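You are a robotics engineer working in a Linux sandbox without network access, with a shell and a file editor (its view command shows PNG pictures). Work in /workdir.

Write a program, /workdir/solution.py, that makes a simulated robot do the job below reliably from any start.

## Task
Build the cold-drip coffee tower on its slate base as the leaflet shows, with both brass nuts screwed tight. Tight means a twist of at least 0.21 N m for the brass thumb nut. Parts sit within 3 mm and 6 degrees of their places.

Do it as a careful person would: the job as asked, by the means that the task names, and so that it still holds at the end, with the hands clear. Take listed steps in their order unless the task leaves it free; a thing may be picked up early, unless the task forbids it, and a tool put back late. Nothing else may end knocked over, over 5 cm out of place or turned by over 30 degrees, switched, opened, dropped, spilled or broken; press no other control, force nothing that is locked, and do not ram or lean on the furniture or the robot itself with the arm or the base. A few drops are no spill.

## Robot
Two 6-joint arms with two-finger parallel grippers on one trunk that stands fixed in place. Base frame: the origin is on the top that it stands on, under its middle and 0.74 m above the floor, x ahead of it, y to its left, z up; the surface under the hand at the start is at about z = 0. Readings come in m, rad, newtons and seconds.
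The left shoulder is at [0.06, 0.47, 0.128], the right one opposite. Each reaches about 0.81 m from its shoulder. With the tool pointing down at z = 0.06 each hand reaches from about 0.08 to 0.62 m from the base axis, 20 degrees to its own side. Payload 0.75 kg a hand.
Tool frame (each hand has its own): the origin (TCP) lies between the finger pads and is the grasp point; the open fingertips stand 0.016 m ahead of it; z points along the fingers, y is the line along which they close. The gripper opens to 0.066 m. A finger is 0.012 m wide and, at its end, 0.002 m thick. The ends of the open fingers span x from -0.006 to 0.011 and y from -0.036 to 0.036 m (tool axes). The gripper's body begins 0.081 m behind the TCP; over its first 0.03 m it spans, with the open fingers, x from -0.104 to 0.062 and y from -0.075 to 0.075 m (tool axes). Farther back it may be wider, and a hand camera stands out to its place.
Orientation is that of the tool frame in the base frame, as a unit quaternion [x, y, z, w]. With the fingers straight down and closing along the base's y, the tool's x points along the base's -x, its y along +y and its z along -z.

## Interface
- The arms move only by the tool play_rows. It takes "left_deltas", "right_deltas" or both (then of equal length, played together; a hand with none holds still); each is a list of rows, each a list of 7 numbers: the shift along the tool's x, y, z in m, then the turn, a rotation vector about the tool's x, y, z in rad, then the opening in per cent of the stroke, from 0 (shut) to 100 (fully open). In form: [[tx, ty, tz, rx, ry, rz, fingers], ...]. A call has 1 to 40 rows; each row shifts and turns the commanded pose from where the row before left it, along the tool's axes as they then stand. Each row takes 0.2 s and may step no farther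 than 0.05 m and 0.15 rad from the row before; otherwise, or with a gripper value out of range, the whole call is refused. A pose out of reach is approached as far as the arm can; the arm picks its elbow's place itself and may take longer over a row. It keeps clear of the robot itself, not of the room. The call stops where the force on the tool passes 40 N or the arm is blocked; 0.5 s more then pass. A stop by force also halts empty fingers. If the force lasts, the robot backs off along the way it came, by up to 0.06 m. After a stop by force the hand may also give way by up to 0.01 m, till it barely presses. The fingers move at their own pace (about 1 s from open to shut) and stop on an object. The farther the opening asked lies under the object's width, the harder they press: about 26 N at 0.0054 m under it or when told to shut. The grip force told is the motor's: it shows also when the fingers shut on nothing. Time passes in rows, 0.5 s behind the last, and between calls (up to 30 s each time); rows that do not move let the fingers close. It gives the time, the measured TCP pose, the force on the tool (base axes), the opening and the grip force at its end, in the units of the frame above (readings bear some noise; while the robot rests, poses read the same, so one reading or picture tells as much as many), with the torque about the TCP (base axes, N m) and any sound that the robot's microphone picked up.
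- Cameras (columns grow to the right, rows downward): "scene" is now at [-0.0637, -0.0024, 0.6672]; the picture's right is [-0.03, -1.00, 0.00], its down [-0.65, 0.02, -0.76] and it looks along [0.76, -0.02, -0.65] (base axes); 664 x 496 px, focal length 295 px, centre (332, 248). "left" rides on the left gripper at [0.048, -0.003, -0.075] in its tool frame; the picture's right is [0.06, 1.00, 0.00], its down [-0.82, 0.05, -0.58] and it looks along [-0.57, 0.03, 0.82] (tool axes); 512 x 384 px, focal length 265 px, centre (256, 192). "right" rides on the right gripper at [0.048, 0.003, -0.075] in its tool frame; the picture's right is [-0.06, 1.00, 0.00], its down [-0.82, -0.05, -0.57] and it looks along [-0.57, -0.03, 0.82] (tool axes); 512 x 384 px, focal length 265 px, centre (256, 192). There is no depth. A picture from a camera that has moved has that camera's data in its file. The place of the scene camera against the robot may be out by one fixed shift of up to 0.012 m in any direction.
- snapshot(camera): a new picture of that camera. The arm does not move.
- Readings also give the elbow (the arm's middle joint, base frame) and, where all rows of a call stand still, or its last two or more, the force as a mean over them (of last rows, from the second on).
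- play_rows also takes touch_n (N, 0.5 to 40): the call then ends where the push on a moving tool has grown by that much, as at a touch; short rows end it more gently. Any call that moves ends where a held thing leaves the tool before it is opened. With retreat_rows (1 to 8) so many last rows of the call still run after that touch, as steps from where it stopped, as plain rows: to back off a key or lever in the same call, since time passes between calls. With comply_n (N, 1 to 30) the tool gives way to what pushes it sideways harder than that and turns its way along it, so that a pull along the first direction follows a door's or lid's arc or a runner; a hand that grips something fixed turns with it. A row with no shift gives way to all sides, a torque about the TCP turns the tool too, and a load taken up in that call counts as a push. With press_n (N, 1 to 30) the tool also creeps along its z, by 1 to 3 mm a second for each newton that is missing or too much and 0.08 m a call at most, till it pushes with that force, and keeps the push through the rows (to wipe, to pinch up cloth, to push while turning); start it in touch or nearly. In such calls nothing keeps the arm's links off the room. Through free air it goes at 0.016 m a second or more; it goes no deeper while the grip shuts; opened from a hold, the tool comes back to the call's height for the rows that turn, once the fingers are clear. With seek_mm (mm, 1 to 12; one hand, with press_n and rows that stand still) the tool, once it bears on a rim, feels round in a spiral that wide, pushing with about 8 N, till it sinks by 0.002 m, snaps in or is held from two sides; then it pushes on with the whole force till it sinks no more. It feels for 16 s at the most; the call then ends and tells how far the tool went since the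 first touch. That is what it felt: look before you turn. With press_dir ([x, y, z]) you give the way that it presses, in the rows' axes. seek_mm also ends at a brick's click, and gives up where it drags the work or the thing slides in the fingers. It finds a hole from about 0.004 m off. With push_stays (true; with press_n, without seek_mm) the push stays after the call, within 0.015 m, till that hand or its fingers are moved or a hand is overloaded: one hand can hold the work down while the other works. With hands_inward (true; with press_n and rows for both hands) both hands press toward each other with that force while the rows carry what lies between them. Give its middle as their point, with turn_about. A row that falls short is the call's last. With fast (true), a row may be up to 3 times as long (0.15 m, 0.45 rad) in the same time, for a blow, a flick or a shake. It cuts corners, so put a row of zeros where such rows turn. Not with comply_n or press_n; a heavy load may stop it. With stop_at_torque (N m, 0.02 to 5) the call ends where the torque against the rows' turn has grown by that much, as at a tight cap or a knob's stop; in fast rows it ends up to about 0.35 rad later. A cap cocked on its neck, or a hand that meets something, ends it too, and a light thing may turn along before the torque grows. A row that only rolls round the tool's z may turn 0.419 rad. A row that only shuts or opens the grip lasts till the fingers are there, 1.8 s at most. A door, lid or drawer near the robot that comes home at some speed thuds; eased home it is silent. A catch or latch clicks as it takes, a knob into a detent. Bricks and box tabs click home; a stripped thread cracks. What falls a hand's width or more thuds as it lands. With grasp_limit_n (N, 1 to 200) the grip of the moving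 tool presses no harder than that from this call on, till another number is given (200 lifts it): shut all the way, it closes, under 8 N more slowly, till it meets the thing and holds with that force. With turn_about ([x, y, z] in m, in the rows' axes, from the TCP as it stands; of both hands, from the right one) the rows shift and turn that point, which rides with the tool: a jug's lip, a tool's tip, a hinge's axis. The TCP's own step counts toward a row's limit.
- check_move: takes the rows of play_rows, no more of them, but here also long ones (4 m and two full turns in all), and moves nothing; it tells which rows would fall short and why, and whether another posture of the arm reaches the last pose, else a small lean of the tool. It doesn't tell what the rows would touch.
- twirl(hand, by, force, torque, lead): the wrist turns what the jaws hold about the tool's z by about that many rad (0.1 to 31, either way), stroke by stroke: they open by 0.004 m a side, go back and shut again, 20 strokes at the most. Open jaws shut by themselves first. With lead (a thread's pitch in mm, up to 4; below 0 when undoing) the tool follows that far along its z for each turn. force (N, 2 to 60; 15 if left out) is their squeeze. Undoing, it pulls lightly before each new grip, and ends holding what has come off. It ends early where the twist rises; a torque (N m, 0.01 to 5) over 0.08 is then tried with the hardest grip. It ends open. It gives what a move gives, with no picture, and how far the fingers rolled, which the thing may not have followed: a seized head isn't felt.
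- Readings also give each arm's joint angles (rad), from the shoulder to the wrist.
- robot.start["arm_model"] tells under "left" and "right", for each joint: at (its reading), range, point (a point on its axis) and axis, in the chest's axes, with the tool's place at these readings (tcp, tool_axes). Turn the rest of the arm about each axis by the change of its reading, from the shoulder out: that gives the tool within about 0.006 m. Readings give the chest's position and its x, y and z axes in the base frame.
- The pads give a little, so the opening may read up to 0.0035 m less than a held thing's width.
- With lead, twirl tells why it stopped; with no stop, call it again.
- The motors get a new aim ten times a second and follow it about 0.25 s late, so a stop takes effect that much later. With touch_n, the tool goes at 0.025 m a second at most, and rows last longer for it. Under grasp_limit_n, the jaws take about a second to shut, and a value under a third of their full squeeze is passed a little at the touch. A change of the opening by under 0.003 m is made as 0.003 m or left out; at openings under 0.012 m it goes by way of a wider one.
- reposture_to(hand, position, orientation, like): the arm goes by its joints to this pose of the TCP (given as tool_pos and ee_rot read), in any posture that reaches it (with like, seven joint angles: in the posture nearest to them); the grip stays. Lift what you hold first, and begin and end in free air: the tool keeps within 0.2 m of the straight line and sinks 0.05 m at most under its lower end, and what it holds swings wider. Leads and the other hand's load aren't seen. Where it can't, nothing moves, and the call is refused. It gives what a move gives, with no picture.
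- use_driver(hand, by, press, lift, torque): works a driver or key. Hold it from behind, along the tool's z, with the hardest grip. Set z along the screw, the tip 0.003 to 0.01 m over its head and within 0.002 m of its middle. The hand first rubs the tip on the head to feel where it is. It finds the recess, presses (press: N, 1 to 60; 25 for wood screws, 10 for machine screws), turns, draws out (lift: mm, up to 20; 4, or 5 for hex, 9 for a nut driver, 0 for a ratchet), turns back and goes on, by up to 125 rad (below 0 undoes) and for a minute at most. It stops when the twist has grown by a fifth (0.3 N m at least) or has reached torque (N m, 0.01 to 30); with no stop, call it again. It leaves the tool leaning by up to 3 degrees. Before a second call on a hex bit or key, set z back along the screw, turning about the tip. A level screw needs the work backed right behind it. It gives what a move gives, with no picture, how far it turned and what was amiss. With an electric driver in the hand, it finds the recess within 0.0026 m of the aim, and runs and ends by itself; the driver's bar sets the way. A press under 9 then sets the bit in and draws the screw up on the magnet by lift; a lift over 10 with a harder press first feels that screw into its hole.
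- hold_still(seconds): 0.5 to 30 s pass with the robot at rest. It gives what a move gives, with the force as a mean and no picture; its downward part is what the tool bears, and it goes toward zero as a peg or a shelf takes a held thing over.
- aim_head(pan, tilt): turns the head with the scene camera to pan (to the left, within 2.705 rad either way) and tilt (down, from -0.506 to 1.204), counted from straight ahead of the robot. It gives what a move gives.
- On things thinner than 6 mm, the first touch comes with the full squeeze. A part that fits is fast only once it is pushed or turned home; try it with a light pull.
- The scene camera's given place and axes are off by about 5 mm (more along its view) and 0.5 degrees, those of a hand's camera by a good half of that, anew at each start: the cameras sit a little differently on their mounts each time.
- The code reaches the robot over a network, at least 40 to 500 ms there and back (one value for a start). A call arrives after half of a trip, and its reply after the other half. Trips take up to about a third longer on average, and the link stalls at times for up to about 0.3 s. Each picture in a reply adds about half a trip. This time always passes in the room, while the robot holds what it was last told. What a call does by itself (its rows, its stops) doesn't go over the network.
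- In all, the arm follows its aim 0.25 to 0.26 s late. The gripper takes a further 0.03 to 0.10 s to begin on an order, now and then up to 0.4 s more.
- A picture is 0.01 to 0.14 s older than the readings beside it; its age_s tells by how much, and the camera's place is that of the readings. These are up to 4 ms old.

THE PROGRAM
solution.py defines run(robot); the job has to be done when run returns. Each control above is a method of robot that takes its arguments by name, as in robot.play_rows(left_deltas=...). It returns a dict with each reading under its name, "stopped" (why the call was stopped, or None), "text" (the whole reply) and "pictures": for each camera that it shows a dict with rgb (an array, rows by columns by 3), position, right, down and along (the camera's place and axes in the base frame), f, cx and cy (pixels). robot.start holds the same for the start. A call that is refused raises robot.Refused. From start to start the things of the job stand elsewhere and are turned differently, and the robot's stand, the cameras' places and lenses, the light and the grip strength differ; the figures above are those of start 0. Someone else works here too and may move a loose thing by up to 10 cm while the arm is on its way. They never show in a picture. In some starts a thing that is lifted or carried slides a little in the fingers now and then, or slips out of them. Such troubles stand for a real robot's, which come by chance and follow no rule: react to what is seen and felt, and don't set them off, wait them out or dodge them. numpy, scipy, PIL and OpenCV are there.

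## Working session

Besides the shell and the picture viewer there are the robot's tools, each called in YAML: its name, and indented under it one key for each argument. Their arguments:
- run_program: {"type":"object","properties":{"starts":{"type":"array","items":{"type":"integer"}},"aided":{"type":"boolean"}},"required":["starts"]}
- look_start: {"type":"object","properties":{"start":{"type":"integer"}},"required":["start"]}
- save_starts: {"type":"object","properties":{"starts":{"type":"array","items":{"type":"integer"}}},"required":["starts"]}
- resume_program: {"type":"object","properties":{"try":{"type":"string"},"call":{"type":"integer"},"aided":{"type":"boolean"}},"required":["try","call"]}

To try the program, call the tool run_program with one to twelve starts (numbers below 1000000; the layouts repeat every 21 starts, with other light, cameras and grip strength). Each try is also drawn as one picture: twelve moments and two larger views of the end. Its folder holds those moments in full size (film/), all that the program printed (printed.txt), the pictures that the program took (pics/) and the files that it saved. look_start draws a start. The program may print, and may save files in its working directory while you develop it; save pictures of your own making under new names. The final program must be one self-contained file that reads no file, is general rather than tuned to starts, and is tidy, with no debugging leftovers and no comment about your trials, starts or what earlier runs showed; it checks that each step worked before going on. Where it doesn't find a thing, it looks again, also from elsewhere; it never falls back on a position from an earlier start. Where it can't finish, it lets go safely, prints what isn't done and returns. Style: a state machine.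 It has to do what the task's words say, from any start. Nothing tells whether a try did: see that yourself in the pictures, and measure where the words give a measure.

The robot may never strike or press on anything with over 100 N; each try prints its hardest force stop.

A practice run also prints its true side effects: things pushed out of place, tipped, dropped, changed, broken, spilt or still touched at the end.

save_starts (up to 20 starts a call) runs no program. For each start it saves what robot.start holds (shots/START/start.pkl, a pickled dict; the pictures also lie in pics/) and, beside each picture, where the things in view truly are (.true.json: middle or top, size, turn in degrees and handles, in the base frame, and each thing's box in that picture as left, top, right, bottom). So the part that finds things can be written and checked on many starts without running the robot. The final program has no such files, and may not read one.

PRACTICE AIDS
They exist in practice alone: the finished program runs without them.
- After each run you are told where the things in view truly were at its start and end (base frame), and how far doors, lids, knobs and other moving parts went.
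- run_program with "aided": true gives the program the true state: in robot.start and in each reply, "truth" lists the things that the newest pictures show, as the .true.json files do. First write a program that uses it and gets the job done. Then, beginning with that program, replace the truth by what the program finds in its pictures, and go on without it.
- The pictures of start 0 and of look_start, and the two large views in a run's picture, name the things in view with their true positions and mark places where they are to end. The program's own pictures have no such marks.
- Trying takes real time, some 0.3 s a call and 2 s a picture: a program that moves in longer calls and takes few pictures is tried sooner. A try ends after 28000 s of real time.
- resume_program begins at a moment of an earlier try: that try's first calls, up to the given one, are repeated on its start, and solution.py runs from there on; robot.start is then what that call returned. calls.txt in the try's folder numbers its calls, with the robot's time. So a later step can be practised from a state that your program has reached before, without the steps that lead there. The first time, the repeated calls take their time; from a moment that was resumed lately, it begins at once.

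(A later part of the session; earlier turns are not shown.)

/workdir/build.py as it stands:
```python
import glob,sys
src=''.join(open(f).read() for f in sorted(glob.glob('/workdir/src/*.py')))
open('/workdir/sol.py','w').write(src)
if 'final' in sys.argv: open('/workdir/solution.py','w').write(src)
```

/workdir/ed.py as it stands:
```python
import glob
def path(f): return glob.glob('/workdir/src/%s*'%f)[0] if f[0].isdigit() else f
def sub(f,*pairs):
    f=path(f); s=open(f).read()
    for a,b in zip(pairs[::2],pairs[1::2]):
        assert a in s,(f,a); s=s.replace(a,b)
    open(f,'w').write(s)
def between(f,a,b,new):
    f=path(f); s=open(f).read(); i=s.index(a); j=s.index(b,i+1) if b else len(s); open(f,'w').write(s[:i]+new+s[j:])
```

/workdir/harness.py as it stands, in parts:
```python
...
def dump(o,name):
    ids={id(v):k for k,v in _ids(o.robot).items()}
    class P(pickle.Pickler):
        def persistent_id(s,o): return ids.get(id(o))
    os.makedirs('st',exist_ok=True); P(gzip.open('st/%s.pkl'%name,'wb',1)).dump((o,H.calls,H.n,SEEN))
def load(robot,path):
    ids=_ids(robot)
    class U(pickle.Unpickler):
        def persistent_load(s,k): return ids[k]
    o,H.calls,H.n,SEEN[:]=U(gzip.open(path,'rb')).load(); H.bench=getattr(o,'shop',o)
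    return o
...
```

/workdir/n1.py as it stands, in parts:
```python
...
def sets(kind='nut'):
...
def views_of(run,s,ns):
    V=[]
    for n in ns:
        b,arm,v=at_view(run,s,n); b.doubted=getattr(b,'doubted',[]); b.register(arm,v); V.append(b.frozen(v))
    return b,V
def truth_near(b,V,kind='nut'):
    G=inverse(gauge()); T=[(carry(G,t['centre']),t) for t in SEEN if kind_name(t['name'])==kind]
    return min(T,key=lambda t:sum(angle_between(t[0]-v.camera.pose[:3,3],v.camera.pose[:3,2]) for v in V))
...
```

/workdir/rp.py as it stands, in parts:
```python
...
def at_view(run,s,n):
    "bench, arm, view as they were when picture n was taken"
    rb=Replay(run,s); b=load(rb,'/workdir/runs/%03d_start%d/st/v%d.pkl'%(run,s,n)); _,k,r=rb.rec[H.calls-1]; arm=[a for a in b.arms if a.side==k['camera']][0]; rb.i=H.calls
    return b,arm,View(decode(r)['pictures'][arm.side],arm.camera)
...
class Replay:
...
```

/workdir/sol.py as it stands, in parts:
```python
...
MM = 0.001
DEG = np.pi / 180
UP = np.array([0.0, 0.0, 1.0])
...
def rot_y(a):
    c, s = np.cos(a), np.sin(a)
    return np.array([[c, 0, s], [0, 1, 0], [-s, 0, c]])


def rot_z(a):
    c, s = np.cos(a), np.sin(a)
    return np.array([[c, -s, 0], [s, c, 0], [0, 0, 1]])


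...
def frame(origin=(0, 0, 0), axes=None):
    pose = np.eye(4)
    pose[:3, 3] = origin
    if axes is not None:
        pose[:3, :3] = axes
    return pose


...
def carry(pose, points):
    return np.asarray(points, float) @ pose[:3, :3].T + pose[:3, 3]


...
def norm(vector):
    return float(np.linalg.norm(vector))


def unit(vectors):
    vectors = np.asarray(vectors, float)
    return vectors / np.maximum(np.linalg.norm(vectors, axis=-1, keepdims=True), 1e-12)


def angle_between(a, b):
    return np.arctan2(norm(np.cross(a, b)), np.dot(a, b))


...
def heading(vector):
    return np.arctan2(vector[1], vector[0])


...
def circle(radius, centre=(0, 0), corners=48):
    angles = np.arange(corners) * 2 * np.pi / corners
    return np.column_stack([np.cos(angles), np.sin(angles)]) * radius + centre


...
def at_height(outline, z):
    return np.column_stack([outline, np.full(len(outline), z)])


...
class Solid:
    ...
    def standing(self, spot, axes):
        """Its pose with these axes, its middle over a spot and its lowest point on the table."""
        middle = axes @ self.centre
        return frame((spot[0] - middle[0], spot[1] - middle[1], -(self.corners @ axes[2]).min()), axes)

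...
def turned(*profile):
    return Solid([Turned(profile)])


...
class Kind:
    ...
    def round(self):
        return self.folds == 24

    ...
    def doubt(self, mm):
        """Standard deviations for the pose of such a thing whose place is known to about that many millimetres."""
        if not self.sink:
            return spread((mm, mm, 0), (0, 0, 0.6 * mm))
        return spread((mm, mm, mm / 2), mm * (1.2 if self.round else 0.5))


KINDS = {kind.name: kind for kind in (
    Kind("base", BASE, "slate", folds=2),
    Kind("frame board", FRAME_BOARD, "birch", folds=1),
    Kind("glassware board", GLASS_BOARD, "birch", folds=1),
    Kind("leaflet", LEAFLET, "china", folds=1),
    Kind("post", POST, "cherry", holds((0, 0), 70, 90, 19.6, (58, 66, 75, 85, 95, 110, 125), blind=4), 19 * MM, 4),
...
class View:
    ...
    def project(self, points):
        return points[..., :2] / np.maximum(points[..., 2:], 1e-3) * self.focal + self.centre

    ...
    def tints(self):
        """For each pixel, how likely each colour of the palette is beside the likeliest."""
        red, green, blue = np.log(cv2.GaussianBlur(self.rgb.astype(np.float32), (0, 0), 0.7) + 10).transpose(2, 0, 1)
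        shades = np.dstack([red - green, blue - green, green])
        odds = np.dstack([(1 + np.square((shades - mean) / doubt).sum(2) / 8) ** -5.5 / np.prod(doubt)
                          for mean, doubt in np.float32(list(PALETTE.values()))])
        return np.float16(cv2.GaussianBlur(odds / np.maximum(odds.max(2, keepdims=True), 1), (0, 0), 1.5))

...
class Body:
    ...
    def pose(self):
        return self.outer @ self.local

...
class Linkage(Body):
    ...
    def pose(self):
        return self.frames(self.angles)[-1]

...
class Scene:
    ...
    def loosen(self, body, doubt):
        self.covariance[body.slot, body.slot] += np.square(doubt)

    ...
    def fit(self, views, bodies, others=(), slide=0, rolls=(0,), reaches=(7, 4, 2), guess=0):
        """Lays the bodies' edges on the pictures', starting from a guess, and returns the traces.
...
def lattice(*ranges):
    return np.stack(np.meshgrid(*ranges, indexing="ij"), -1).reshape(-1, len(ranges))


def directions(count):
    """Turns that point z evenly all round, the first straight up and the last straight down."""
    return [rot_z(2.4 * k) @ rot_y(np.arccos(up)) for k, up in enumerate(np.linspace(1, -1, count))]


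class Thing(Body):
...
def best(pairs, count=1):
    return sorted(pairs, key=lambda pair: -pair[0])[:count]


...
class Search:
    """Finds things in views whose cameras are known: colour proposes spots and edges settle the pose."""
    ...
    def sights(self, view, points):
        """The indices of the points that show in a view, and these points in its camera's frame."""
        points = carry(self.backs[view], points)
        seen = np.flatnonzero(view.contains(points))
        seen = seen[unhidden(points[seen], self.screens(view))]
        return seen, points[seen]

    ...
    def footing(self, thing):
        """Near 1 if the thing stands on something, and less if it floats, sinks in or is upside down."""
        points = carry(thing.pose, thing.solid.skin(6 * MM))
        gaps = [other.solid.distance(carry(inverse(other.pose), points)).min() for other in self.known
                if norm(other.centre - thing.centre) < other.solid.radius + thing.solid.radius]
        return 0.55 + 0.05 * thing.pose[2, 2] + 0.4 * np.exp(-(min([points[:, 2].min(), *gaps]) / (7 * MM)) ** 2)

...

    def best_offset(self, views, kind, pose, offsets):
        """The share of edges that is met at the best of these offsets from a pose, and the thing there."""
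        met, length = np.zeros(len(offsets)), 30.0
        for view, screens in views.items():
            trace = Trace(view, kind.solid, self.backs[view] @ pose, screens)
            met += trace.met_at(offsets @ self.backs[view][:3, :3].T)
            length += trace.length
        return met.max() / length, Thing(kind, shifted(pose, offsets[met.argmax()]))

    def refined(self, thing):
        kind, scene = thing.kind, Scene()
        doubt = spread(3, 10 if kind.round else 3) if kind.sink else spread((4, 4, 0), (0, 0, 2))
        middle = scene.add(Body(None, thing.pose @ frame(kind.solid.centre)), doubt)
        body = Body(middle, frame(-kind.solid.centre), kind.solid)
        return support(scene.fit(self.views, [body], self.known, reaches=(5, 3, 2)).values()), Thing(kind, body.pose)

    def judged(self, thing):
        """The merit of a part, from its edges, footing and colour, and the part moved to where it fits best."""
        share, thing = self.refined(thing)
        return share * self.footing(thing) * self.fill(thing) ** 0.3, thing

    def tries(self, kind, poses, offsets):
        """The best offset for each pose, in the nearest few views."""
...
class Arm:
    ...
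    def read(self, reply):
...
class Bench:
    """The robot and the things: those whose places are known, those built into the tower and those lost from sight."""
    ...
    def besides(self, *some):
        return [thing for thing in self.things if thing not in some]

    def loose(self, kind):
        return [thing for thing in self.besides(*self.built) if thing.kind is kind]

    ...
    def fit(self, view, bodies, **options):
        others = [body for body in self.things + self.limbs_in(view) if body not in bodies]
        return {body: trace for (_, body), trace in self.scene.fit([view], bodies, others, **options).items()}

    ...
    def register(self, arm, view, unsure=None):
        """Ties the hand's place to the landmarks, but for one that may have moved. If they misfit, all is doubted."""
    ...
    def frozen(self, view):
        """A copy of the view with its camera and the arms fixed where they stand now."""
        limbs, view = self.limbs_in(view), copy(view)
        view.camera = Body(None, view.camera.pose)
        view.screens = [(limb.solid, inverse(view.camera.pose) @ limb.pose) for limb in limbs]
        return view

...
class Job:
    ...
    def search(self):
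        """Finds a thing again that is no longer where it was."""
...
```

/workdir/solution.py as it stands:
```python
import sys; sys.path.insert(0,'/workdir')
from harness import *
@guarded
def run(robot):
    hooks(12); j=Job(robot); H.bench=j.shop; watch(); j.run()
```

View /workdir/v/a.png

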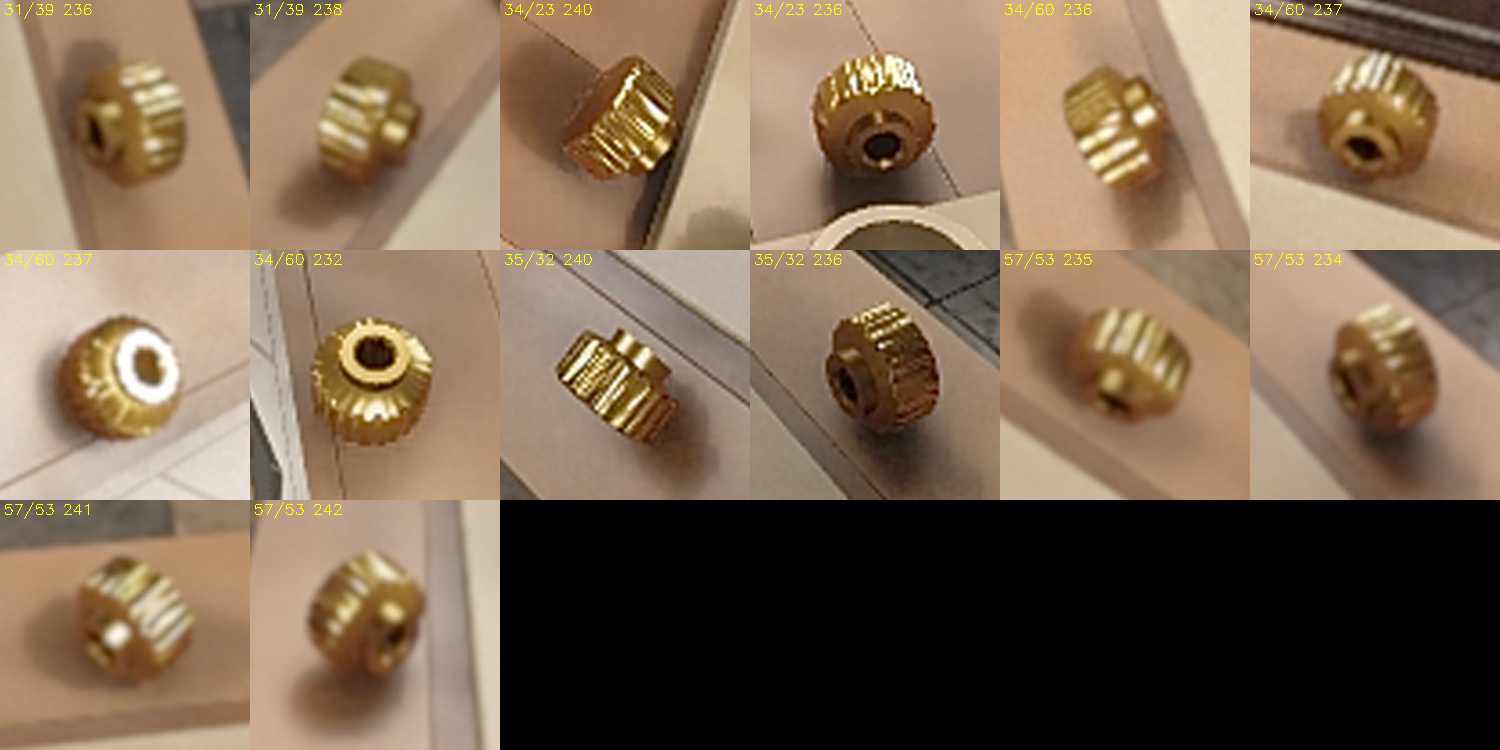

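```bash
cd /workdir; export OMP_NUM_THREADS=1; cat > n2.py <<'E'
from n1 import *
os.chdir('/tmp/rp')
def dataset(nup=6):
    D=[];k=0
    for run,s,n,m,tl,e,tt in sets():
        if norm(e)>10: continue
        if tt<20:
            if m>.56 and (run,s) not in((57,58),(35,54)): continue
        b,V=views_of(run,s,(n-1,n)); c,t=truth_near(b,V); D.append(('%d/%d'%(run,s),[x for x in b.things if not(x.kind.name=='nut' and norm(x.centre-c)<.02)],V,c,t))
    return D
def true_axis(t):
    return rot_z(t['yaw']*DEG)@rot_y(t['tilt']*DEG)
if __name__=='__main__':
    from z2 import crop,sheet
    K=KINDS['nut']; D=dataset(); ims=[]
    P={'old':NUT,'a':turned((4.2,13),(4.2,0),(7.9,0),(7.9,5),(13,5.5),(14,6.5),(14,17),(13,18)),
       'b':turned((4.2,13),(4.2,0),(7.9,0),(7.9,5),(13.9,5.8),(13.9,15),(13.3,18))}
    for name,known,V,c,t in D:
        S=Search(V,known); out=[]
        for pn,so in P.items():
            K.solid=so
            tr=S.tries(K,[so.standing(c,a) for a in directions(100)],lattice(range(-6,7,2),range(-6,7,2),[0,4,8])*MM)
            R=best([S.judged(x) for _,x in tr],100); o=[]
            for m,x in R:
                if all(angle_between(x.pose[:3,2],y.pose[:3,2])>40*DEG for _,y in o): o.append((m,x))
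            out.append(pn+' '+' '.join('%.2f(%d,%d,%.0f)'%(m,angle_between(x.pose[:3,2],UP)/DEG,heading(x.pose[:,2])/DEG,norm(x.centre-c)*1e3) for m,x in o[:3]))
        print(name,t['tilt'],t['yaw'],' | '.join(out),flush=True)
E
time python3 n2.py
```

```text
31/35 0 -91.0 old 0.58(0,65,1) 0.47(47,176,3) 0.47(43,-50,3) | a 0.59(2,-139,1) 0.46(45,-44,3) 0.45(44,170,3) | b 0.58(5,-92,2) 0.48(46,174,3) 0.46(46,-43,3)
31/39 0 92.0 old 0.49(3,102,1) 0.40(48,152,3) 0.38(46,-142,2) | a 0.47(0,45,1) 0.38(50,-146,2) 0.37(43,142,3) | b 0.49(3,84,1) 0.40(44,149,2) 0.39(47,-141,2)
31/39 88 95.0 old 0.44(31,-168,3) 0.44(85,7,1) 0.43(86,177,3) | a 0.47(86,6,1) 0.43(90,-175,5) 0.43(36,-175,4) | b 0.48(84,5,1) 0.45(90,-175,4) 0.44(35,-165,3)
31/39 0 92.0 old 0.52(6,-136,1) 0.46(49,104,2) 0.44(54,165,2) | a 0.52(0,-163,0) 0.42(49,110,3) 0.41(50,166,2) | b 0.53(5,-143,1) 0.44(49,109,3) 0.43(53,167,2)
34/23 90 162.0 old 0.48(92,72,1) 0.47(14,174,4) 0.46(91,-104,5) | a 0.52(88,73,1) 0.47(91,-105,5) 0.46(27,-157,5) | b 0.52(90,73,1) 0.48(14,173,4) 0.45(91,-104,5)
34/60 88 95.0 old 0.47(85,4,1) 0.46(88,-173,5) 0.44(55,146,5) | a 0.52(89,5,0) 0.46(88,-174,5) 0.45(43,-166,5) | b 0.53(87,6,1) 0.46(88,-174,5) 0.44(40,-166,5)
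34/60 180 171.0 old 0.54(178,-146,1) 0.43(14,67,5) 0.40(52,-107,3) | a 0.56(178,-55,1) 0.43(5,97,4) 0.40(47,87,1) | b 0.55(178,-52,1) 0.41(15,64,5) 0.40(50,168,4)
35/32 90 -81.0 old 0.48(88,5,1) 0.41(53,-48,4) 0.38(76,-175,4) | a 0.52(89,6,1) 0.43(53,-46,4) 0.40(76,-170,5) | b 0.52(89,5,1) 0.44(55,-47,3) 0.39(76,-177,4)
35/40 0 92.0 old 0.54(4,56,1) 0.46(48,104,2) 0.46(53,167,2) | a 0.55(0,42,1) 0.43(43,96,2) 0.43(50,166,2) | b 0.55(2,46,1) 0.46(49,103,2) 0.44(53,168,2)
35/40 0 34.0 old 0.44(1,-167,2) 0.34(62,-54,5) 0.34(78,111,3) | a 0.46(1,-1,2) 0.37(43,120,2) 0.34(65,-53,5) | b 0.45(0,165,2) 0.36(45,121,2) 0.35(42,-176,2)
35/54 0 4.0 old 0.63(4,41,0) 0.51(51,153,2) 0.48(51,96,2) | a 0.62(1,-25,0) 0.47(51,91,3) 0.47(42,157,2) | b 0.64(3,34,1) 0.50(52,152,2) 0.48(52,90,3)
35/54 0 93.0 old 0.58(1,-8,1) 0.48(57,-169,2) 0.44(45,67,3) | a 0.59(1,-24,0) 0.45(59,-168,3) 0.45(40,-121,2) | b 0.58(0,3,1) 0.47(57,-168,2) 0.44(42,-109,2)
37/57 0 103.0 old 0.56(3,103,1) 0.44(52,161,2) 0.43(49,-130,3) | a 0.54(1,100,1) 0.41(44,176,3) 0.40(99,-139,6) | b 0.56(4,94,1) 0.42(49,-179,3) 0.40(107,-135,5)
57/53 0 46.0 old 0.41(4,167,2) 0.35(51,-36,3) 0.35(48,-174,3) | a 0.40(3,132,1) 0.33(74,95,6) 0.33(51,-33,3) | b 0.41(3,123,1) 0.34(39,2,2) 0.34(46,-177,3)
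57/53 90 -81.0 old 0.44(84,5,1) 0.44(44,-27,2) 0.44(84,-172,5) | a 0.48(85,7,1) 0.44(91,-172,6) 0.42(51,-43,3) | b 0.49(85,7,1) 0.46(84,-173,5) 0.44(52,-44,4)
57/53 90 -131.0 old 0.44(88,138,6) 0.42(30,157,4) 0.42(41,23,3) | a 0.44(85,-41,1) 0.43(88,137,5) 0.42(41,110,6) | b 0.46(88,139,5) 0.46(86,-41,1) 0.43(41,109,5)
57/53 0 46.0 old 0.55(2,105,1) 0.48(51,7,2) 0.45(40,-62,2) | a 0.55(5,128,1) 0.45(50,4,2) 0.44(40,-64,3) | b 0.55(1,112,1) 0.47(46,3,2) 0.47(41,-67,3)
57/58 0 93.0 old 0.58(2,62,1) 0.51(52,149,3) 0.47(42,-68,3) | a 0.57(1,45,1) 0.47(40,133,2) 0.45(44,-71,2) | b 0.58(2,56,1) 0.50(53,148,3) 0.46(44,-72,3)
57/58 8 63.0 old 0.61(8,-54,0) 0.55(40,162,2) 0.51(73,-139,3) | a 0.62(6,-14,1) 0.54(35,-178,2) 0.48(77,-140,4) | b 0.62(8,-61,0) 0.56(36,-176,2) 0.50(73,-140,3)
57/61 0 34.0 old 0.56(1,-139,1) 0.43(49,148,2) 0.40(49,-47,3) | a 0.55(1,-17,1) 0.43(40,-160,3) 0.42(42,115,3) | b 0.55(0,173,1) 0.43(41,-159,3) 0.42(45,119,2)
real	4m0.350s
user	3m51.673s
sys	0m0.994s
```

```bash
cd /workdir; export OMP_NUM_THREADS=1; cat > n3.py <<'E'
from n2 import *
K=KINDS['nut']; K.solid=so=turned((4.2,13),(4.2,0),(7.9,0),(7.9,5),(13,5.5),(14,6.5),(14,17),(13,18))
def cached():
    rb=Replay(57,53)
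    if not os.path.exists('/tmp/rp/st/nuts.pkl'):
        class O: pass
        D=[]
        for name,known,V,c,t in dataset():
            S=Search(V,known); tr=S.tries(K,[so.standing(c,a) for a in directions(100)],lattice(range(-18,19,3),range(-18,19,3),[0,4,8])*MM+(.001,.001,0))
            tr=best([(sh*S.footing(x),x) for sh,x in tr],100)
            D.append((name,known,V,c,t,[(k,*S.judged(x)) for k,(sh,x) in enumerate(tr)]))
        b=Bench(rb); b.D=D; dump(b,'nuts')
    return load(rb,'/tmp/rp/st/nuts.pkl').D
def bore(S,thing):
    out=[]
    rings=carry(thing.pose,np.vstack([at_height(circle(r*MM,corners=12),0) for r in (2.2,6.3)]))
    for view in S.views:
        facing=unit(thing.pose[:3,3]-view.camera.pose[:3,3])@thing.pose[:3,2]
        seen,pts=S.sights(view,rings)
        if facing>0.3 and len(seen)==24:
            g=cv2.remap(view.rgb[...,0],np.float32(view.project(pts)).reshape(2,12,2),None,cv2.INTER_LINEAR)+5.
            out.append((round(facing,1),round(1-np.median(g[0])/np.percentile(g[1],25),2)))
    return out
def sil(S,thing):
    out=[]
    for view in S.views:
        p=view.project(carry(S.backs[view]@thing.pose,thing.solid.pieces[0].rings.reshape(-1,3))).reshape(-1,48,2)
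        m=np.zeros(view.rgb.shape[:2],np.uint8)
        for a,b in zip(p,p[1:]): cv2.fillConvexPoly(m,cv2.convexHull(np.int32(np.round(np.vstack([a,b])*16))),1,shift=4)
        k=np.ones((5,5),np.uint8); o=cv2.dilate(m,k)-m; i=m-cv2.erode(m,k)
        t=view.tints[...,list(PALETTE).index('brass')].astype(float); out.append(t[i>0].mean()-t[o>0].mean())
    return np.mean(out)
if __name__=='__main__':
  for name,known,V,c,t,R in cached():
    S=Search(V,known); ax=(rot_z((t['yaw']-90)*DEG)@rot_y(t['tilt']*DEG))[:,2]
    ok=lambda x:norm(x.centre-c)<.0035 and abs(angle_between(x.pose[:3,2],UP)/DEG-t['tilt'])<20 and (t['tilt']<20 or abs(x.pose[:3,2]@ax)>.9)
    T=[r for r in R if ok(r[2])]; tb=max(T,key=lambda r:r[1]); F=[r for r in R if angle_between(r[2].pose[:3,2],tb[2].pose[:3,2])>35*DEG]
    fb=max(F,key=lambda r:r[1]); fo=max(F,key=lambda r:r[1]+.2*sum(max(0,b) for _,b in bore(S,r[2]))); fs=max(F,key=lambda r:r[1]+sil(S,r[2]))
    f=lambda b:' '.join('%.1f:%.2f'%x for x in b)
    print(name,t['tilt'],'rank',min(r[0] for r in T),'true %.2f'%tb[1],f(bore(S,tb[2])),'s%.2f'%sil(S,tb[2]),'| false %.2f'%fb[1],f(bore(S,fb[2])),'| %.2f'%fo[1],f(bore(S,fo[2])),'| %.2f s%.2f'%(fs[1],sil(S,fs[2])))
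E
time python3 n3.py
```

```text
31/35 0 rank 0 true 0.59  s0.29 | false 0.45  | 0.45  | 0.44 s0.29
31/39 0 rank 0 true 0.47  s0.18 | false 0.38  | 0.38  | 0.37 s0.21
31/39 88 rank 0 true 0.47 0.5:0.49 s0.29 | false 0.43  | 0.43  | 0.40 s0.27
31/39 0 rank 0 true 0.52  s0.26 | false 0.43  | 0.43  | 0.43 s0.28
34/23 90 rank 0 true 0.52 0.7:0.71 s0.23 | false 0.47  | 0.47  | 0.46 s0.22
34/60 88 rank 1 true 0.52 0.7:0.80 s0.25 | false 0.46  | 0.46  | 0.46 s0.21
34/60 180 rank 0 true 0.56 0.8:0.68 0.8:0.88 s0.31 | false 0.45  | 0.40 1.0:0.82 | 0.45 s0.31
35/32 90 rank 0 true 0.52 0.4:0.62 s0.29 | false 0.43  | 0.43  | 0.42 s0.20
35/40 0 rank 0 true 0.55  s0.27 | false 0.44  | 0.44  | 0.43 s0.32
35/40 0 rank 0 true 0.45  s0.13 | false 0.35  | 0.35  | 0.32 s0.17
35/54 0 rank 0 true 0.61  s0.30 | false 0.47  | 0.47  | 0.47 s0.33
35/54 0 rank 0 true 0.59  s0.28 | false 0.46  | 0.46  | 0.45 s0.28
37/57 0 rank 0 true 0.54  s0.31 | false 0.42  | 0.42  | 0.41 s0.30
57/53 0 rank 0 true 0.40  s0.15 | false 0.34  | 0.34  | 0.34 s0.16
57/53 90 rank 1 true 0.48 0.4:0.38 0.4:0.19 s0.27 | false 0.44  | 0.44  | 0.42 s0.26
57/53 90 rank 9 true 0.44 0.3:0.19 0.5:0.01 s0.19 | false 0.43  | 0.33 0.3:0.38 0.7:0.13 | 0.43 s0.18
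57/53 0 rank 0 true 0.55  s0.28 | false 0.46  | 0.46  | 0.45 s0.30
57/58 0 rank 0 true 0.57  s0.32 | false 0.48  | 0.48  | 0.46 s0.35
57/58 8 rank 1 true 0.63  s0.30 | false 0.54  | 0.54  | 0.53 s0.30
57/61 0 rank 0 true 0.55  s0.25 | false 0.43  | 0.43  | 0.43 s0.25
real	2m9.176s
user	2m3.883s
sys	0m1.981s
```

```bash
cd /workdir; export OMP_NUM_THREADS=1; cat > /tmp/e3.py <<'E'
from ed import *
between('25','NUT = ','DRIPPER =','NUT = turned((4.2, 13), (4.2, 0), (7.9, 0), (7.9, 5), (13, 5.5), (14, 6.5), (14, 17), (13, 18))\n')
E
python3 /tmp/e3.py; python3 build.py; cat > n4.py <<'E'
from n1 import *
from n3 import bore
def takes():
    for d in sorted(glob.glob('/workdir/runs/03[4-9]_*')+glob.glob('/workdir/runs/0[4-9]*')):
        try: L=open(d+'/log.txt').read()
        except: continue
        if 'SURVEY' not in L: continue
        for m in re.finditer(r'WAY nut tilt ([\d.]+) err \[([^]]*)\] ttilt (\d+)(?s:.*?)audit (\d+)',L):
            yield int(d[14:17]),int(d.split('start')[1]),int(m[4]),float(m[1]),np.array(m[2].split(),float),int(m[3])
K=KINDS['nut']
if __name__=='__main__':
  for i,(run,s,n,tl,e,tt) in enumerate(takes()):
    if not eval(sys.argv[1]): continue
    b,V=views_of(run,s,[n]); c,t=truth_near(b,V); own=min(b.loose(K),key=lambda x:norm(x.centre-c))
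    if norm(own.centre-c)>.01: continue
    S=Search(V,b.besides(own)); so=K.solid
    tr=S.tries(K,[so.standing(own.centre,a) for a in directions(100)],lattice(range(-9,10,3),range(-9,10,3),[0,4,8])*MM)
    R=best([S.judged(x) for _,x in best([(sh*S.footing(x),x) for sh,x in tr],40)],100); o=[]
    for m,x in R:
        if all(angle_between(x.pose[:3,2],y.pose[:3,2])>40*DEG for _,y in o): o.append((m,x))
    print(run,s,n,t['tilt'],t['yaw'],'d%d'%(1e3*norm(V[0].camera.pose[:3,3]-c)),' '.join('%.2f(%d,%d,%.0f)%s'%(m,angle_between(x.pose[:3,2],UP)/DEG,heading(x.pose[:,2])/DEG,norm(x.centre-c)*1e3,''.join('B%.2f'%v for _,v in bore(S,x))) for m,x in o[:4]),flush=True)
E
(python3 n4.py "tt>20" > /tmp/o1 2>&1 &  python3 n4.py "tt<20 and i%3==0" > /tmp/o2 2>&1; wait); cat /tmp/o1 /tmp/o2
```

```text
34 23 148 90 162.0 d158 0.51(90,72,2) 0.45(32,20,3) 0.44(54,107,2) 0.41(31,161,4)
34 60 180 88 95.0 d157 0.52(89,4,1)B0.72 0.48(90,-170,4) 0.48(41,-145,5) 0.45(53,157,3)
34 60 196 180 171.0 d164 0.47(177,32,1)B-0.03 0.38(5,33,5) 0.34(36,-144,12) 0.30(63,-21,11)
34 60 206 90 134.0 d165 0.57(89,45,1) 0.51(46,85,5) 0.51(48,8,6) 0.50(5,-104,2)
35 32 98 90 -81.0 d153 0.54(30,6,2) 0.52(89,8,3)B0.37 0.45(149,-167,5)B-0.04 0.44(76,-172,4)
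57 53 109 90 -81.0 d156 0.33(92,2,10) 0.32(89,-70,4) 0.29(77,97,2) 0.28(174,-54,7)B-0.74
57 53 111 90 -87.0 d163 0.46(87,3,1)B0.81 0.42(15,-64,5) 0.41(78,-128,6) 0.41(56,-68,1)
57 53 113 90 -131.0 d162 0.50(88,-42,1)B0.41 0.44(92,138,5) 0.43(39,16,1) 0.39(42,103,6)
57 53 120 90 -131.0 d161 0.56(92,-41,1)B0.68 0.56(88,139,5) 0.52(44,179,6) 0.51(50,113,5)
34 25 152 0 88.0 d159 0.53(10,-80,1) 0.44(53,-105,4) 0.44(39,162,2) 0.44(40,93,2)
34 27 102 0 102.0 d163 0.46(19,89,3) 0.42(37,-70,4) 0.40(61,88,5) 0.40(61,5,4)
34 28 97 0 81.0 d160 0.60(1,91,1) 0.44(46,-89,4) 0.41(76,131,8) 0.38(100,-169,4)
34 29 247 0 97.0 d164 0.48(3,55,2) 0.38(48,1,5) 0.38(125,-151,7)B-0.51 0.37(73,83,5)
34 45 122 0 -44.0 d167 0.50(14,72,2) 0.42(35,-96,3) 0.42(53,-154,4) 0.39(48,11,3)
34 56 152 0 45.0 d157 0.58(5,130,1) 0.49(49,94,3) 0.47(41,19,2) 0.46(37,-94,2)
35 32 118 0 46.0 d166 0.55(2,122,1) 0.51(48,107,2) 0.48(46,-69,4) 0.42(43,9,2)
35 36 82 0 103.0 d154 0.54(1,-118,1) 0.49(65,-85,5) 0.43(47,143,2) 0.40(147,-93,5)B-0.34
35 37 105 0 93.0 d167 0.55(5,-122,2) 0.48(46,94,4) 0.48(50,-160,3) 0.46(45,6,3)
35 38 112 0 90.0 d159 0.58(1,-98,1) 0.51(70,-13,3) 0.48(103,173,4) 0.44(54,-160,5)
35 42 81 0 92.0 d167 0.46(2,45,3) 0.40(52,-72,4) 0.39(126,-157,9)B-0.81 0.37(44,-149,5)
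35 49 98 0 -153.0 d163 0.65(0,-115,2) 0.50(96,177,4) 0.44(69,1,7)B-0.19 0.43(55,-125,8)
37 52 94 0 -110.0 d164 0.52(4,53,1) 0.40(60,122,4) 0.40(46,179,5) 0.38(66,52,6)
37 66 120 0 99.0 d163 0.46(12,96,1) 0.45(31,-67,4) 0.43(71,88,5) 0.42(120,-80,6)B-0.20
57 51 90 0 21.0 d157 0.49(2,88,2) 0.41(57,124,5) 0.38(59,31,5) 0.36(131,-47,6)B-0.31
57 53 153 0 46.0 d201 0.47(6,125,2) 0.41(49,5,3) 0.39(57,116,3) 0.39(123,174,8)B-0.73
57 58 101 8 63.0 d157 0.60(7,0,1) 0.50(120,-161,4) 0.49(54,16,8) 0.44(63,-163,3)
57 59 134 0 90.0 d163 0.57(4,-176,3) 0.50(70,-15,3) 0.44(65,-148,6) 0.44(105,171,4)
57 73 81 0 -110.0 d167 0.57(2,54,2) 0.48(48,-177,5) 0.45(58,117,5) 0.44(118,-95,8)B-1.17
57 85 133 0 92.0 d162 0.62(0,54,2) 0.47(121,94,5) 0.45(46,-93,4) 0.44(76,134,8)
```

```bash
cd /workdir; cat > ex.py <<'E'
import glob,re,sys,numpy as np
from collections import defaultdict
T=defaultdict(list)
for d in sorted(glob.glob('runs/03[4-9]_*')+glob.glob('runs/0[4-9]*')):
    try: L=open(d+'/log.txt').read()
    except: continue
    if 'SURVEY' not in L: continue
    F=[]
    for m in re.finditer(r'(\d+) (found|examined|near) ([\d.]+) ([a-z ]+) tilt ([\d.]+) err \[([^]]*)\] ttilt (\d+)',L):
        e=np.array(m[6].split(),float); r=(m[4],float(m[3]),float(m[5]),e,int(m[7]))
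        good=np.linalg.norm(e)<5 and abs(r[2]-r[4])<15
        if m[2]=='found': F.append(r)
        T[m[4],m[2],good].append(r[1])
        if m[2]=='examined' and (r[1]<.45 or not good):
            f=min([f for f in F if f[0]==r[0]][-2:],key=lambda f:np.linalg.norm(f[3]-e))
            print(d[5:],m[1],r[0],f[1],'->',r[1],'moved %.0f %.0f'%(np.linalg.norm(f[3]-e),abs(f[2]-r[2])),'err %.0f %.0f'%(np.linalg.norm(e),abs(r[2]-r[4])),'' if good else 'FALSE')
for k in sorted(T):
    if k[1]!='examined' and (min(T[k])<.45 or not k[2]): print(k,len(T[k]),sorted(T[k])[:4] if k[2] else sorted(T[k])[-4:])
E
python3 ex.py
```

```text
035_start36 37 sieve 0.31 -> 0.25 moved 10 119 err 918 138 FALSE
035_start36 41 sieve 0.31 -> 0.25 moved 7 21 err 906 40 FALSE
035_start40 41 nut 0.5 -> 0.43 moved 1 2 err 2 1 
057_start53 40 nut 0.43 -> 0.41 moved 2 8 err 1 4 
057_start53 44 nut 0.42 -> 0.43 moved 0 13 err 4 75 FALSE
057_start53 508 nut 0.42 -> 0.43 moved 5 57 err 5 6 
057_start53 606 nut 0.47 -> 0.02 moved 28 5 err 28 13 FALSE
057_start53 610 nut 0.47 -> 0.39 moved 3 5 err 4 12 
057_start53 624 nut 0.38 -> 0.46 moved 11 10 err 57 12 FALSE
057_start75 40 sieve 0.42 -> 0.36 moved 2 6 err 1 4 
057_start75 44 sieve 0.42 -> 0.4 moved 2 3 err 1 2 
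057_start75 58 sieve 0.31 -> 0.23 moved 22 68 err 1082 60 FALSE
057_start75 62 sieve 0.33 -> 0.21 moved 12 76 err 1157 113 FALSE
057_start75 74 sieve 0.36 -> 0.25 moved 19 55 err 379 63 FALSE
057_start75 78 sieve 0.36 -> 0.17 moved 18 14 err 381 103 FALSE
057_start75 91 sieve 0.35 -> 0.34 moved 19 6 err 272 7 FALSE
057_start75 95 sieve 0.47 -> 0.25 moved 47 8 err 413 9 FALSE
057_start75 107 sieve 0.33 -> 0.18 moved 20 100 err 290 103 FALSE
057_start75 111 sieve 0.36 -> 0.26 moved 36 34 err 287 38 FALSE
057_start75 124 sieve 0.35 -> 0.2 moved 18 144 err 1072 141 FALSE
057_start75 136 sieve 0.46 -> 0.28 moved 47 9 err 414 8 FALSE
057_start75 149 sieve 0.32 -> 0.21 moved 20 61 err 1064 62 FALSE
057_start75 154 sieve 0.43 -> 0.23 moved 50 15 err 415 0 FALSE
057_start75 443 sieve 0.33 -> 0.22 moved 12 162 err 1069 154 FALSE
057_start75 447 sieve 0.33 -> 0.2 moved 20 87 err 1075 78 FALSE
057_start75 461 sieve 0.31 -> 0.25 moved 7 97 err 1075 113 FALSE
057_start75 467 sieve 0.33 -> 0.3 moved 19 1 err 509 99 FALSE
057_start75 481 sieve 0.32 -> 0.18 moved 24 96 err 1015 96 FALSE
057_start75 485 sieve 0.33 -> 0.26 moved 15 5 err 1072 12 FALSE
057_start75 498 sieve 0.43 -> 0.2 moved 19 31 err 430 50 FALSE
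057_start75 502 sieve 0.43 -> 0.22 moved 28 29 err 438 52 FALSE
057_start75 513 sieve 0.34 -> 0.16 moved 19 0 err 377 123 FALSE
057_start75 518 sieve 0.35 -> 0.2 moved 16 160 err 1068 155 FALSE
057_start75 531 sieve 0.33 -> 0.14 moved 24 49 err 510 75 FALSE
057_start75 536 sieve 0.34 -> 0.23 moved 26 135 err 1075 123 FALSE
057_start75 547 sieve 0.32 -> 0.2 moved 20 17 err 1036 9 FALSE
057_start75 560 sieve 0.46 -> 0.36 moved 2 5 err 3 8 
('beaker', 'found', True) 34 [0.39, 0.44, 0.5, 0.51]
('beaker', 'near', np.False_) 2 [0.03, 0.06]
('dripper', 'found', np.False_) 1 [0.42]
('dripper', 'found', True) 31 [0.39, 0.39, 0.46, 0.46]
('funnel', 'found', np.False_) 1 [0.6]
('narrow shelf', 'near', np.False_) 1 [0.38]
('nut', 'found', np.False_) 10 [0.49, 0.5, 0.51, 0.52]
('nut', 'found', True) 62 [0.37, 0.38, 0.43, 0.47]
('nut', 'near', np.False_) 4 [0.15, 0.15, 0.19, 0.39]
('post', 'found', np.False_) 4 [0.34, 0.44, 0.45, 0.54]
('post', 'near', np.False_) 4 [0.1, 0.14, 0.28, 0.59]
('sieve', 'found', np.False_) 34 [0.43, 0.43, 0.46, 0.47]
('sieve', 'found', True) 35 [0.37, 0.42, 0.42, 0.45]
('spreader', 'found', True) 32 [0.44, 0.45, 0.45, 0.46]
('stopper', 'found', np.False_) 1 [0.55]
('wide shelf', 'found', np.False_) 1 [0.55]
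```

```bash
cd /workdir; grep -E "found 0.(4[0-9]|5[0-9]|60) (nut|dripper|funnel|stopper|wide|post)" runs/03[4-7]*/log.txt runs/057*/log.txt | sed -E 's/runs.//; s/.log.txt://' | python3 -c "
import sys,re,numpy as np
for l in sys.stdin:
    m=re.search(r'tilt ([\d.]+) err \[([^]]*)\] ttilt (\d+)',l)
    if m and (np.linalg.norm(np.array(m[2].split(),float))>5 or abs(float(m[1])-float(m[3]))>15): print(' '.join(l.split()))
"; sed -n 1,110p src/10*| grep -n "^def \|^[A-Z]"; grep -n "LOOK_BACK\b.*=" src/*; sed -n '/^def clearings/,$p' src/45*
```

```text
034_start28 27 found 0.60 funnel tilt 2.4 err [4.3 2.9 0.5] ttilt 0 11
034_start28 27 found 0.55 wide shelf tilt 0.3 err [5.4 1.6 0. ] ttilt 0 11
034_start28 27 found 0.54 post tilt 90.1 err [5.4 1.4 0.6] ttilt 90 11
034_start28 27 found 0.55 stopper tilt 2.6 err [ 3.8 3.8 -0.4] ttilt 0 11
034_start28 27 found 0.42 dripper tilt 73.0 err [14.5 12. -0. ] ttilt 61 11
034_start28 27 found 0.52 nut tilt 11.3 err [2.6 4.6 0.7] ttilt 0 11
034_start28 27 found 0.49 nut tilt 9.4 err [3.5 5.1 0.2] ttilt 0 11
034_start60 28 found 0.45 nut tilt 17.0 err [ 2.2 0.6 -3.1] ttilt 88 11
035_start30 28 found 0.51 nut tilt 39.2 err [-0.4 1.3 3. ] ttilt 0 11
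037_start57 27 found 0.44 post tilt 90.4 err [15.6 2.9 1.3] ttilt 90 11
037_start57 27 found 0.43 nut tilt 17.5 err [ 2.3 -3.1 -4.4] ttilt 0 11
037_start64 27 found 0.45 post tilt 90.0 err [17.9 3.9 0.3] ttilt 90 11
057_start51 28 found 0.50 nut tilt 20.2 err [-2. -0.4 3.2] ttilt 0 11
057_start53 27 found 0.42 nut tilt 27.8 err [ 3.8 1.5 -1.9] ttilt 90 11
3:Models of the parts are fitted to the edges in the pictures; the same fits calibrate the arms and their cameras.
4:The base is first drawn to where the arms can reach the tower's top. Each part is then taken, looked at in the hand,
6:The state machine that does so is the class Job at the end of this file.
21:MM = 0.001
22:DEG = np.pi / 180
23:UP = np.array([0.0, 0.0, 1.0])
28:def rot_y(a):
33:def rot_z(a):
38:def turn(vector):
42:def turn_vector(matrix):
46:def frame(origin=(0, 0, 0), axes=None):
54:def inverse(pose):
59:def carry(pose, points):
63:def shifted(pose, shift):
67:def nudged(pose, step):
72:def step_between(a, b):
76:def spread(shift, tilt):
81:def norm(vector):
85:def unit(vectors):
90:def angle_between(a, b):
94:def wrap(angle, period=2 * np.pi):
98:def heading(vector):
102:def compass(angle):
106:def tool_axes(bearing, lean, roll=0.0):
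src/45_planning.py:3:LOOK_BACK = 70 * MM
def clearings(things, spacing):
    """Level spots on the table or on a board, that many centimetres apart, the roomiest and handiest first."""
    cell = 10 * MM
    xs, ys = np.arange(0.16, 0.68, cell), np.arange(-0.5, 0.5, cell)
    tops = np.pad(np.zeros((len(xs) - 2, len(ys) - 2)), 1, constant_values=1)
    for thing in things:
        points = carry(thing.pose, thing.solid.skin(8 * MM))
        cells = np.clip(np.round((points[:, :2] - (xs[0], ys[0])) / cell), 0, np.array(tops.shape) - 1).astype(int)
        np.maximum.at(tops, tuple(cells.T), points[:, 2])
    level = (cv2.morphologyEx(tops, cv2.MORPH_GRADIENT, np.ones((2, 2))) < 3 * MM) & (tops < 12 * MM)
    room = cv2.distanceTransform(level.astype(np.uint8), cv2.DIST_L2, 5) * cell
    reach = cdist(lattice(xs, ys), np.array(list(SHOULDERS.values()))[:, :2]).min(1).reshape(tops.shape)
    worth = (room > 30 * MM) * (1 + np.minimum(room, 70 * MM) - 0.1 * np.abs(reach - 0.42))
    while worth.any():
        x, y = np.unravel_index(worth.argmax(), worth.shape)
        yield np.array([xs[x], ys[y], tops[x, y]])
        cv2.circle(worth, (int(y), int(x)), spacing, 0, -1)


class Planner:
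    """Finds ways to take a part and to put it somewhere. It shuns tool poses like those that have failed."""

    def __init__(self, arms, part, things, shunned=()):
        self.arms, self.part, self.kind, self.shunned = arms, part, part.kind, shunned
        self.others = [thing for thing in things if thing is not part]
        self.known_takings = {}

    def rooms(self, arm, hold, around, *more):
        """Makers of the room with open jaws, among more things, and of the room with the part in the hand."""
        return (cache(lambda: Room(arm, [*around, *more], hold.opening)),
                cache(lambda: Room(arm, around, hold.width, (self.kind.solid, inverse(hold.local)))))

    def visit(self, arm, hold, pose, stages):
        visit = Visit(arm, hold, pose, stages)
        visit.strain += 2.5 * sum(norm(step_between(pose, failed) / spread(25, 22)) < 1 for failed in self.shunned)
        return visit

    def takings(self, arm, hold, part):
        if (arm, hold, part) not in self.known_takings:
            empty, laden = self.rooms(arm, hold, self.others, part)
            poses = [part.pose @ turned_by @ hold.local for turned_by in self.kind.turns]
            visits = [self.visit(arm, hold, pose, [(pose, empty), (backed(pose, 20 * MM), empty), (backed(pose), empty),
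                                                   (shifted(pose, UP * LIFT), laden)])
                      for pose in poses if pose[2, 2] < 0.1 and abs(pose[2, 1]) < 0.45]
            self.known_takings[arm, hold, part] = [visit for visit in visits if visit.strain < Way.cost]
        return self.known_takings[arm, hold, part]

    def puttings(self, arm, hold, place):
        if (arm, hold) not in place.puttings:
            empty, laden = self.rooms(arm, hold, self.others + place.around)
            poses = [place.pose @ turned_by @ hold.local for turned_by in self.kind.turns]
            hovers = [shifted(pose, UP * (place.sink + HOVER)) for pose in poses]
            visits = [self.visit(arm, hold, pose, [(hover, laden), (pose, empty), (backed(hover), laden),
                                                   (backed(pose), empty), (shifted(pose, UP * place.sink / 2), empty)])
                      for pose, hover in zip(poses, hovers) if pose[2, 2] < 0.3 and abs(pose[2, 1]) < 0.3]
            place.puttings[arm, hold] = [visit for visit in visits if visit.strain < Way.cost]
        return place.puttings[arm, hold]

    def transfer(self, part, place, limit=Way.cost):
        """The best way to bring the part, as it lies, to a place; one without a taking if none is under the limit."""
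        way = Way(limit)
        for hold, arm in product(sorted(self.kind.holds, key=lambda hold: hold.cost), self.arms):
            takings = self.takings(arm, hold, part) if hold.cost < way.cost else []
            easiest = cheapest(takings, way.cost - hold.cost)
            for side in (1, -1) if easiest else ():
                putting = cheapest([visit for visit in self.puttings(arm, hold, place) if side * visit.path[0][5] > 0],
                                   way.cost - hold.cost - easiest.cost)
                taking = putting and cheapest(takings, way.cost - hold.cost - putting.cost,
                                              lambda visit: putting.swinging(visit.path[0]))
                if taking:
                    cost = hold.cost + taking.cost + putting.cost + putting.swinging(taking.path[0])
                    way = Way(cost, part, taking, place)
        return way

    def rests(self, away=0.0, spacing=9, count=14):
        """Places at least that far off where the part could be set down, with what speaks against each."""
        kind = self.kind
        attitudes = [(0.0, rot_z(k * 45 * DEG) @ kind.rest) for k in range(1 if kind.round else 2 * kind.folds)]
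        if kind.name in ("dripper", "globe"):
            attitudes = []
        if kind.name in ("carafe", "beaker", "sieve", "nut", "dripper", "globe"):
            attitudes += [(2.0 * bool(attitudes), rot_z(k * 45 * DEG) @ rot_y(90 * DEG)) for k in range(8)]
        spots = (spot for spot in clearings(self.others, spacing) if norm(spot - self.part.centre) > away)
        for spot in islice(spots, count):
            for cost, axes in attitudes:
                rest = Place(kind, shifted(kind.solid.standing(spot, axes), UP * spot[2]), 8 * MM)
                if clearance(Thing(kind, shifted(rest.pose, UP * 5 * MM)), self.others) > 3 * MM:
                    yield cost, rest

    def relay(self, place, away=0.0):
        """The best way to set the part down where it can be brought to its place from, with the cost of both."""
        way = Way(2 * Way.cost)
        for rests in (self.rests(away), self.rests(away, spacing=4, count=90)):
            for cost, rest in () if way.taking else rests:
                first = self.transfer(self.part, rest, min(Way.cost, way.cost - cost - 1.5))
                if first.taking:
                    second = self.transfer(rest, place, min(Way.cost, way.cost - cost - first.cost))
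                    first.cost += cost + second.cost
                    way = first if second.taking else way
        return way

    def grasping(self):
        """The best visit that takes hold of the part and need not lift it out, or None."""
        return cheapest([self.visit(arm, hold, taking.pose, taking.stages[:-1])
                         for hold, arm in product(self.kind.holds, self.arms)
                         for taking in self.takings(arm, hold, self.part)], Way.cost, lambda visit: visit.hold.cost)


def clearance(thing, others):
    points = carry(thing.pose, thing.solid.skin(8 * MM))
    return min(other.solid.distance(carry(inverse(other.pose), points)).min() for other in others)


def steady_run(room, poses):
    """For each of a row of tool poses, whether the arm can work well there and go on smoothly to the next."""
    path = [room.arm.solve(pose, 0.05) for pose in poses]
    return [a is not None and b is not None and np.abs(a - b).max() < 0.35 and a[2] > 0.87 and strain(a) < 2
            and room.crowding(a) < 3 for a, b in zip(path, path[1:] + path[-1:])]


def leading(flags):
    return len(list(takewhile(bool, flags)))


def best_stroke(arms, nut, things):
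    """The angle and the first visit of the widest sweep in which an arm can turn a nut that sits there."""
    found, step = [(0.0, None)], 6 * DEG
    for arm, hold in product(arms, NUT_HOLDS):
        room = Room(arm, things, hold.opening)
        poses = [frame(nut, rot_z(-k * step)) @ hold.local for k in range(-30, 30)]
        fine = steady_run(room, poses)
        for first in np.flatnonzero(fine):
            visit = Visit(arm, hold, poses[first], [(backed(poses[first], back * MM), lambda room=room: room)
                                                    for back in (0, 25, 70)])
            found.append((min(leading(fine[first + 1:]) * step, 140 * DEG), visit))
    return next(pair for pair in best(found, len(found)) if not pair[1] or pair[1].cost < 6)
```

```bash
cd /workdir; export OMP_NUM_THREADS=1; cat > /tmp/e4.py <<'E'
from ed import *
sub('38','''    def best_offset(self''','''    def bore(self, nut):
        """How much darker than its lip a nut's bore is, in the view that shows this best."""
        rings = carry(nut.pose, np.vstack([at_height(circle(radius * MM, corners=12), 0) for radius in (2.2, 6.3)]))
        darkness = 0.0
        for view in self.views:
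            seen, points = self.sights(view, rings)
            if len(seen) == len(rings) and unit(nut.centre - view.camera.pose[:3, 3]) @ nut.pose[:3, 2] > 0.3:
                pixels = np.float32(view.project(points)).reshape(2, -1, 2)
                hole, lip = cv2.remap(view.rgb[..., 0], pixels, None, cv2.INTER_LINEAR) + 5.0
                darkness = max(darkness, 1 - np.median(hole) / np.percentile(lip, 25))
        return darkness

    def best_offset(self''',
'''        share, thing = self.refined(thing)
        return share *''','''        share, thing = self.refined(thing)
        if thing.kind.name == "nut":
            share *= 1 + 0.3 * self.bore(thing)
        return share *''')
E
python3 /tmp/e4.py; python3 build.py; cat > n5.py <<'E'
from n4 import *
def screws():
    for d in sorted(glob.glob('/workdir/runs/03[5-9]_*')+glob.glob('/workdir/runs/0[4-9]*')):
        try: L=open(d+'/log.txt').read()
        except: continue
        if 'SURVEY' not in L: continue
        for m in re.finditer(r'SCREW nut(?s:.*?)audit (\d+)',L): yield int(d[14:17]),int(d.split('start')[1]),int(m[1]),0,0,0
for i,(run,s,n,tl,e,tt) in enumerate(eval(sys.argv[1])):
    o=[]
    for k in (n,n+1):
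        b,arm,v=at_view(run,s,k); b.doubted=[]; nut=min(b.loose(K),key=lambda x:norm(x.centre-arm.pose[:3,3]))
        if norm(nut.centre-arm.pose[:3,3])>.1: continue
        if k==n: b.scene.loosen(nut,K.doubt(1.5)); b.register(arm,v,nut); b.fit(v,[nut],slide=12,reaches=(8,4,2))
        else: b.fit(v,[nut])
        S=Search([b.frozen(v)],b.besides(nut)); m,x=S.judged(Thing(K,nut.pose@frame(UP*23.5*MM,rot_y(np.pi))))
        o.append('%.2f B%.1f'%(m-S.judged(nut)[0],S.bore(x)))
    print('%d/%d:%d%s'%(run,s,n,'*'*(tt>20)),*o,end='; ',flush=True)
E
cd /tmp/rp; (python3 /workdir/n5.py "takes()" > /tmp/o1 2>&1 &  python3 /workdir/n5.py "screws()" > /tmp/o2 2>&1; wait); sed 's/ B0.0//g; s/0\././g' /tmp/o1; echo; sed 's/ B0.0//g; s/0\././g; s/[0-9]*\/[0-9]*:[0-9]* -[.0-9]* -[.0-9]*; //g' /tmp/o2
```

```text
34/23:148* -.11 B.1 -.12 B.1; 34/23:165 -.26 -.28; 34/23:172 -.21 -.19 B.2; 34/25:152 -.20 -.23; 34/25:158 -.23 -.23; 34/25:179 -.26 -.27; 34/27:102 -.21 -.25; 34/27:120 -.17 -.23; 34/27:127 -.25 -.20; 34/28:97 -.19 -.29; 34/28:116 -.25 -.22; 34/29:226 -.27 -.26; 34/29:247 -.24 -.26; 34/43:97 -.25 -.31; 34/43:115 -.17 -.26; 34/45:122 -.17 -.17; 34/45:144 -.26 -.26; 34/56:133 -.26 -.29; 34/56:152 -.23 -.24; 34/60:161 -.21 -.26; 34/60:180* .14 B.7 .08 B.5; 34/60:196* -.09 -.09; 34/60:206* -.16 -.13; 35/30:79 -.23 -.27; Traceback (most recent call last):
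  File "/workdir/n5.py", line 11, in <module>
    b,arm,v=at_view(run,s,k); b.doubted=[]; nut=min(b.loose(K),key=lambda x:norm(x.centre-arm.pose[:3,3]))
                                                ~~~^^^^^^^^^^^^^^^^^^^^^^^^^^^^^^^^^^^^^^^^^^^^^^^^^^^^^^^
ValueError: min() iterable argument is empty

35/36:88 -.22 -.16 B.1; 35/42:87 -.12 B.3 -.19; 57/53:127 .01 -.03; 57/53:131 -.05; 
```

```bash
cd /workdir; export OMP_NUM_THREADS=1; sed -i 's/min(b.loose(K),key/min(b.loose(K)+[b.base],key/; s/if norm(nut.centre-arm.pose\[:3,3\])>.1:/if nut is b.base or norm(nut.centre-arm.pose[:3,3])>.1:/' n5.py; cd /tmp/rp; python3 /workdir/n5.py "list(takes())[24:]" 2>&1 | sed 's/ B0.0//g; s/0\././g; s/[0-9]*\/[0-9]*:[0-9]* -.[1-4][0-9] -.[1-4][0-9]; /+/g'
```

```text
35/30:98 .01; +35/32:98* -.12 -.20; ++++++++++++++++++++++++++57/53:109* .02 -.00; 57/53:111* -.11 -.10; 57/53:113* -.12; 57/53:120* .12 B.7 .12 B.8; 57/53:153 -.01 B.2 .03 B.3; 57/53:155 -.06 -.01; 57/53:157 -.09 -.07 B.4; ++++++++++
```

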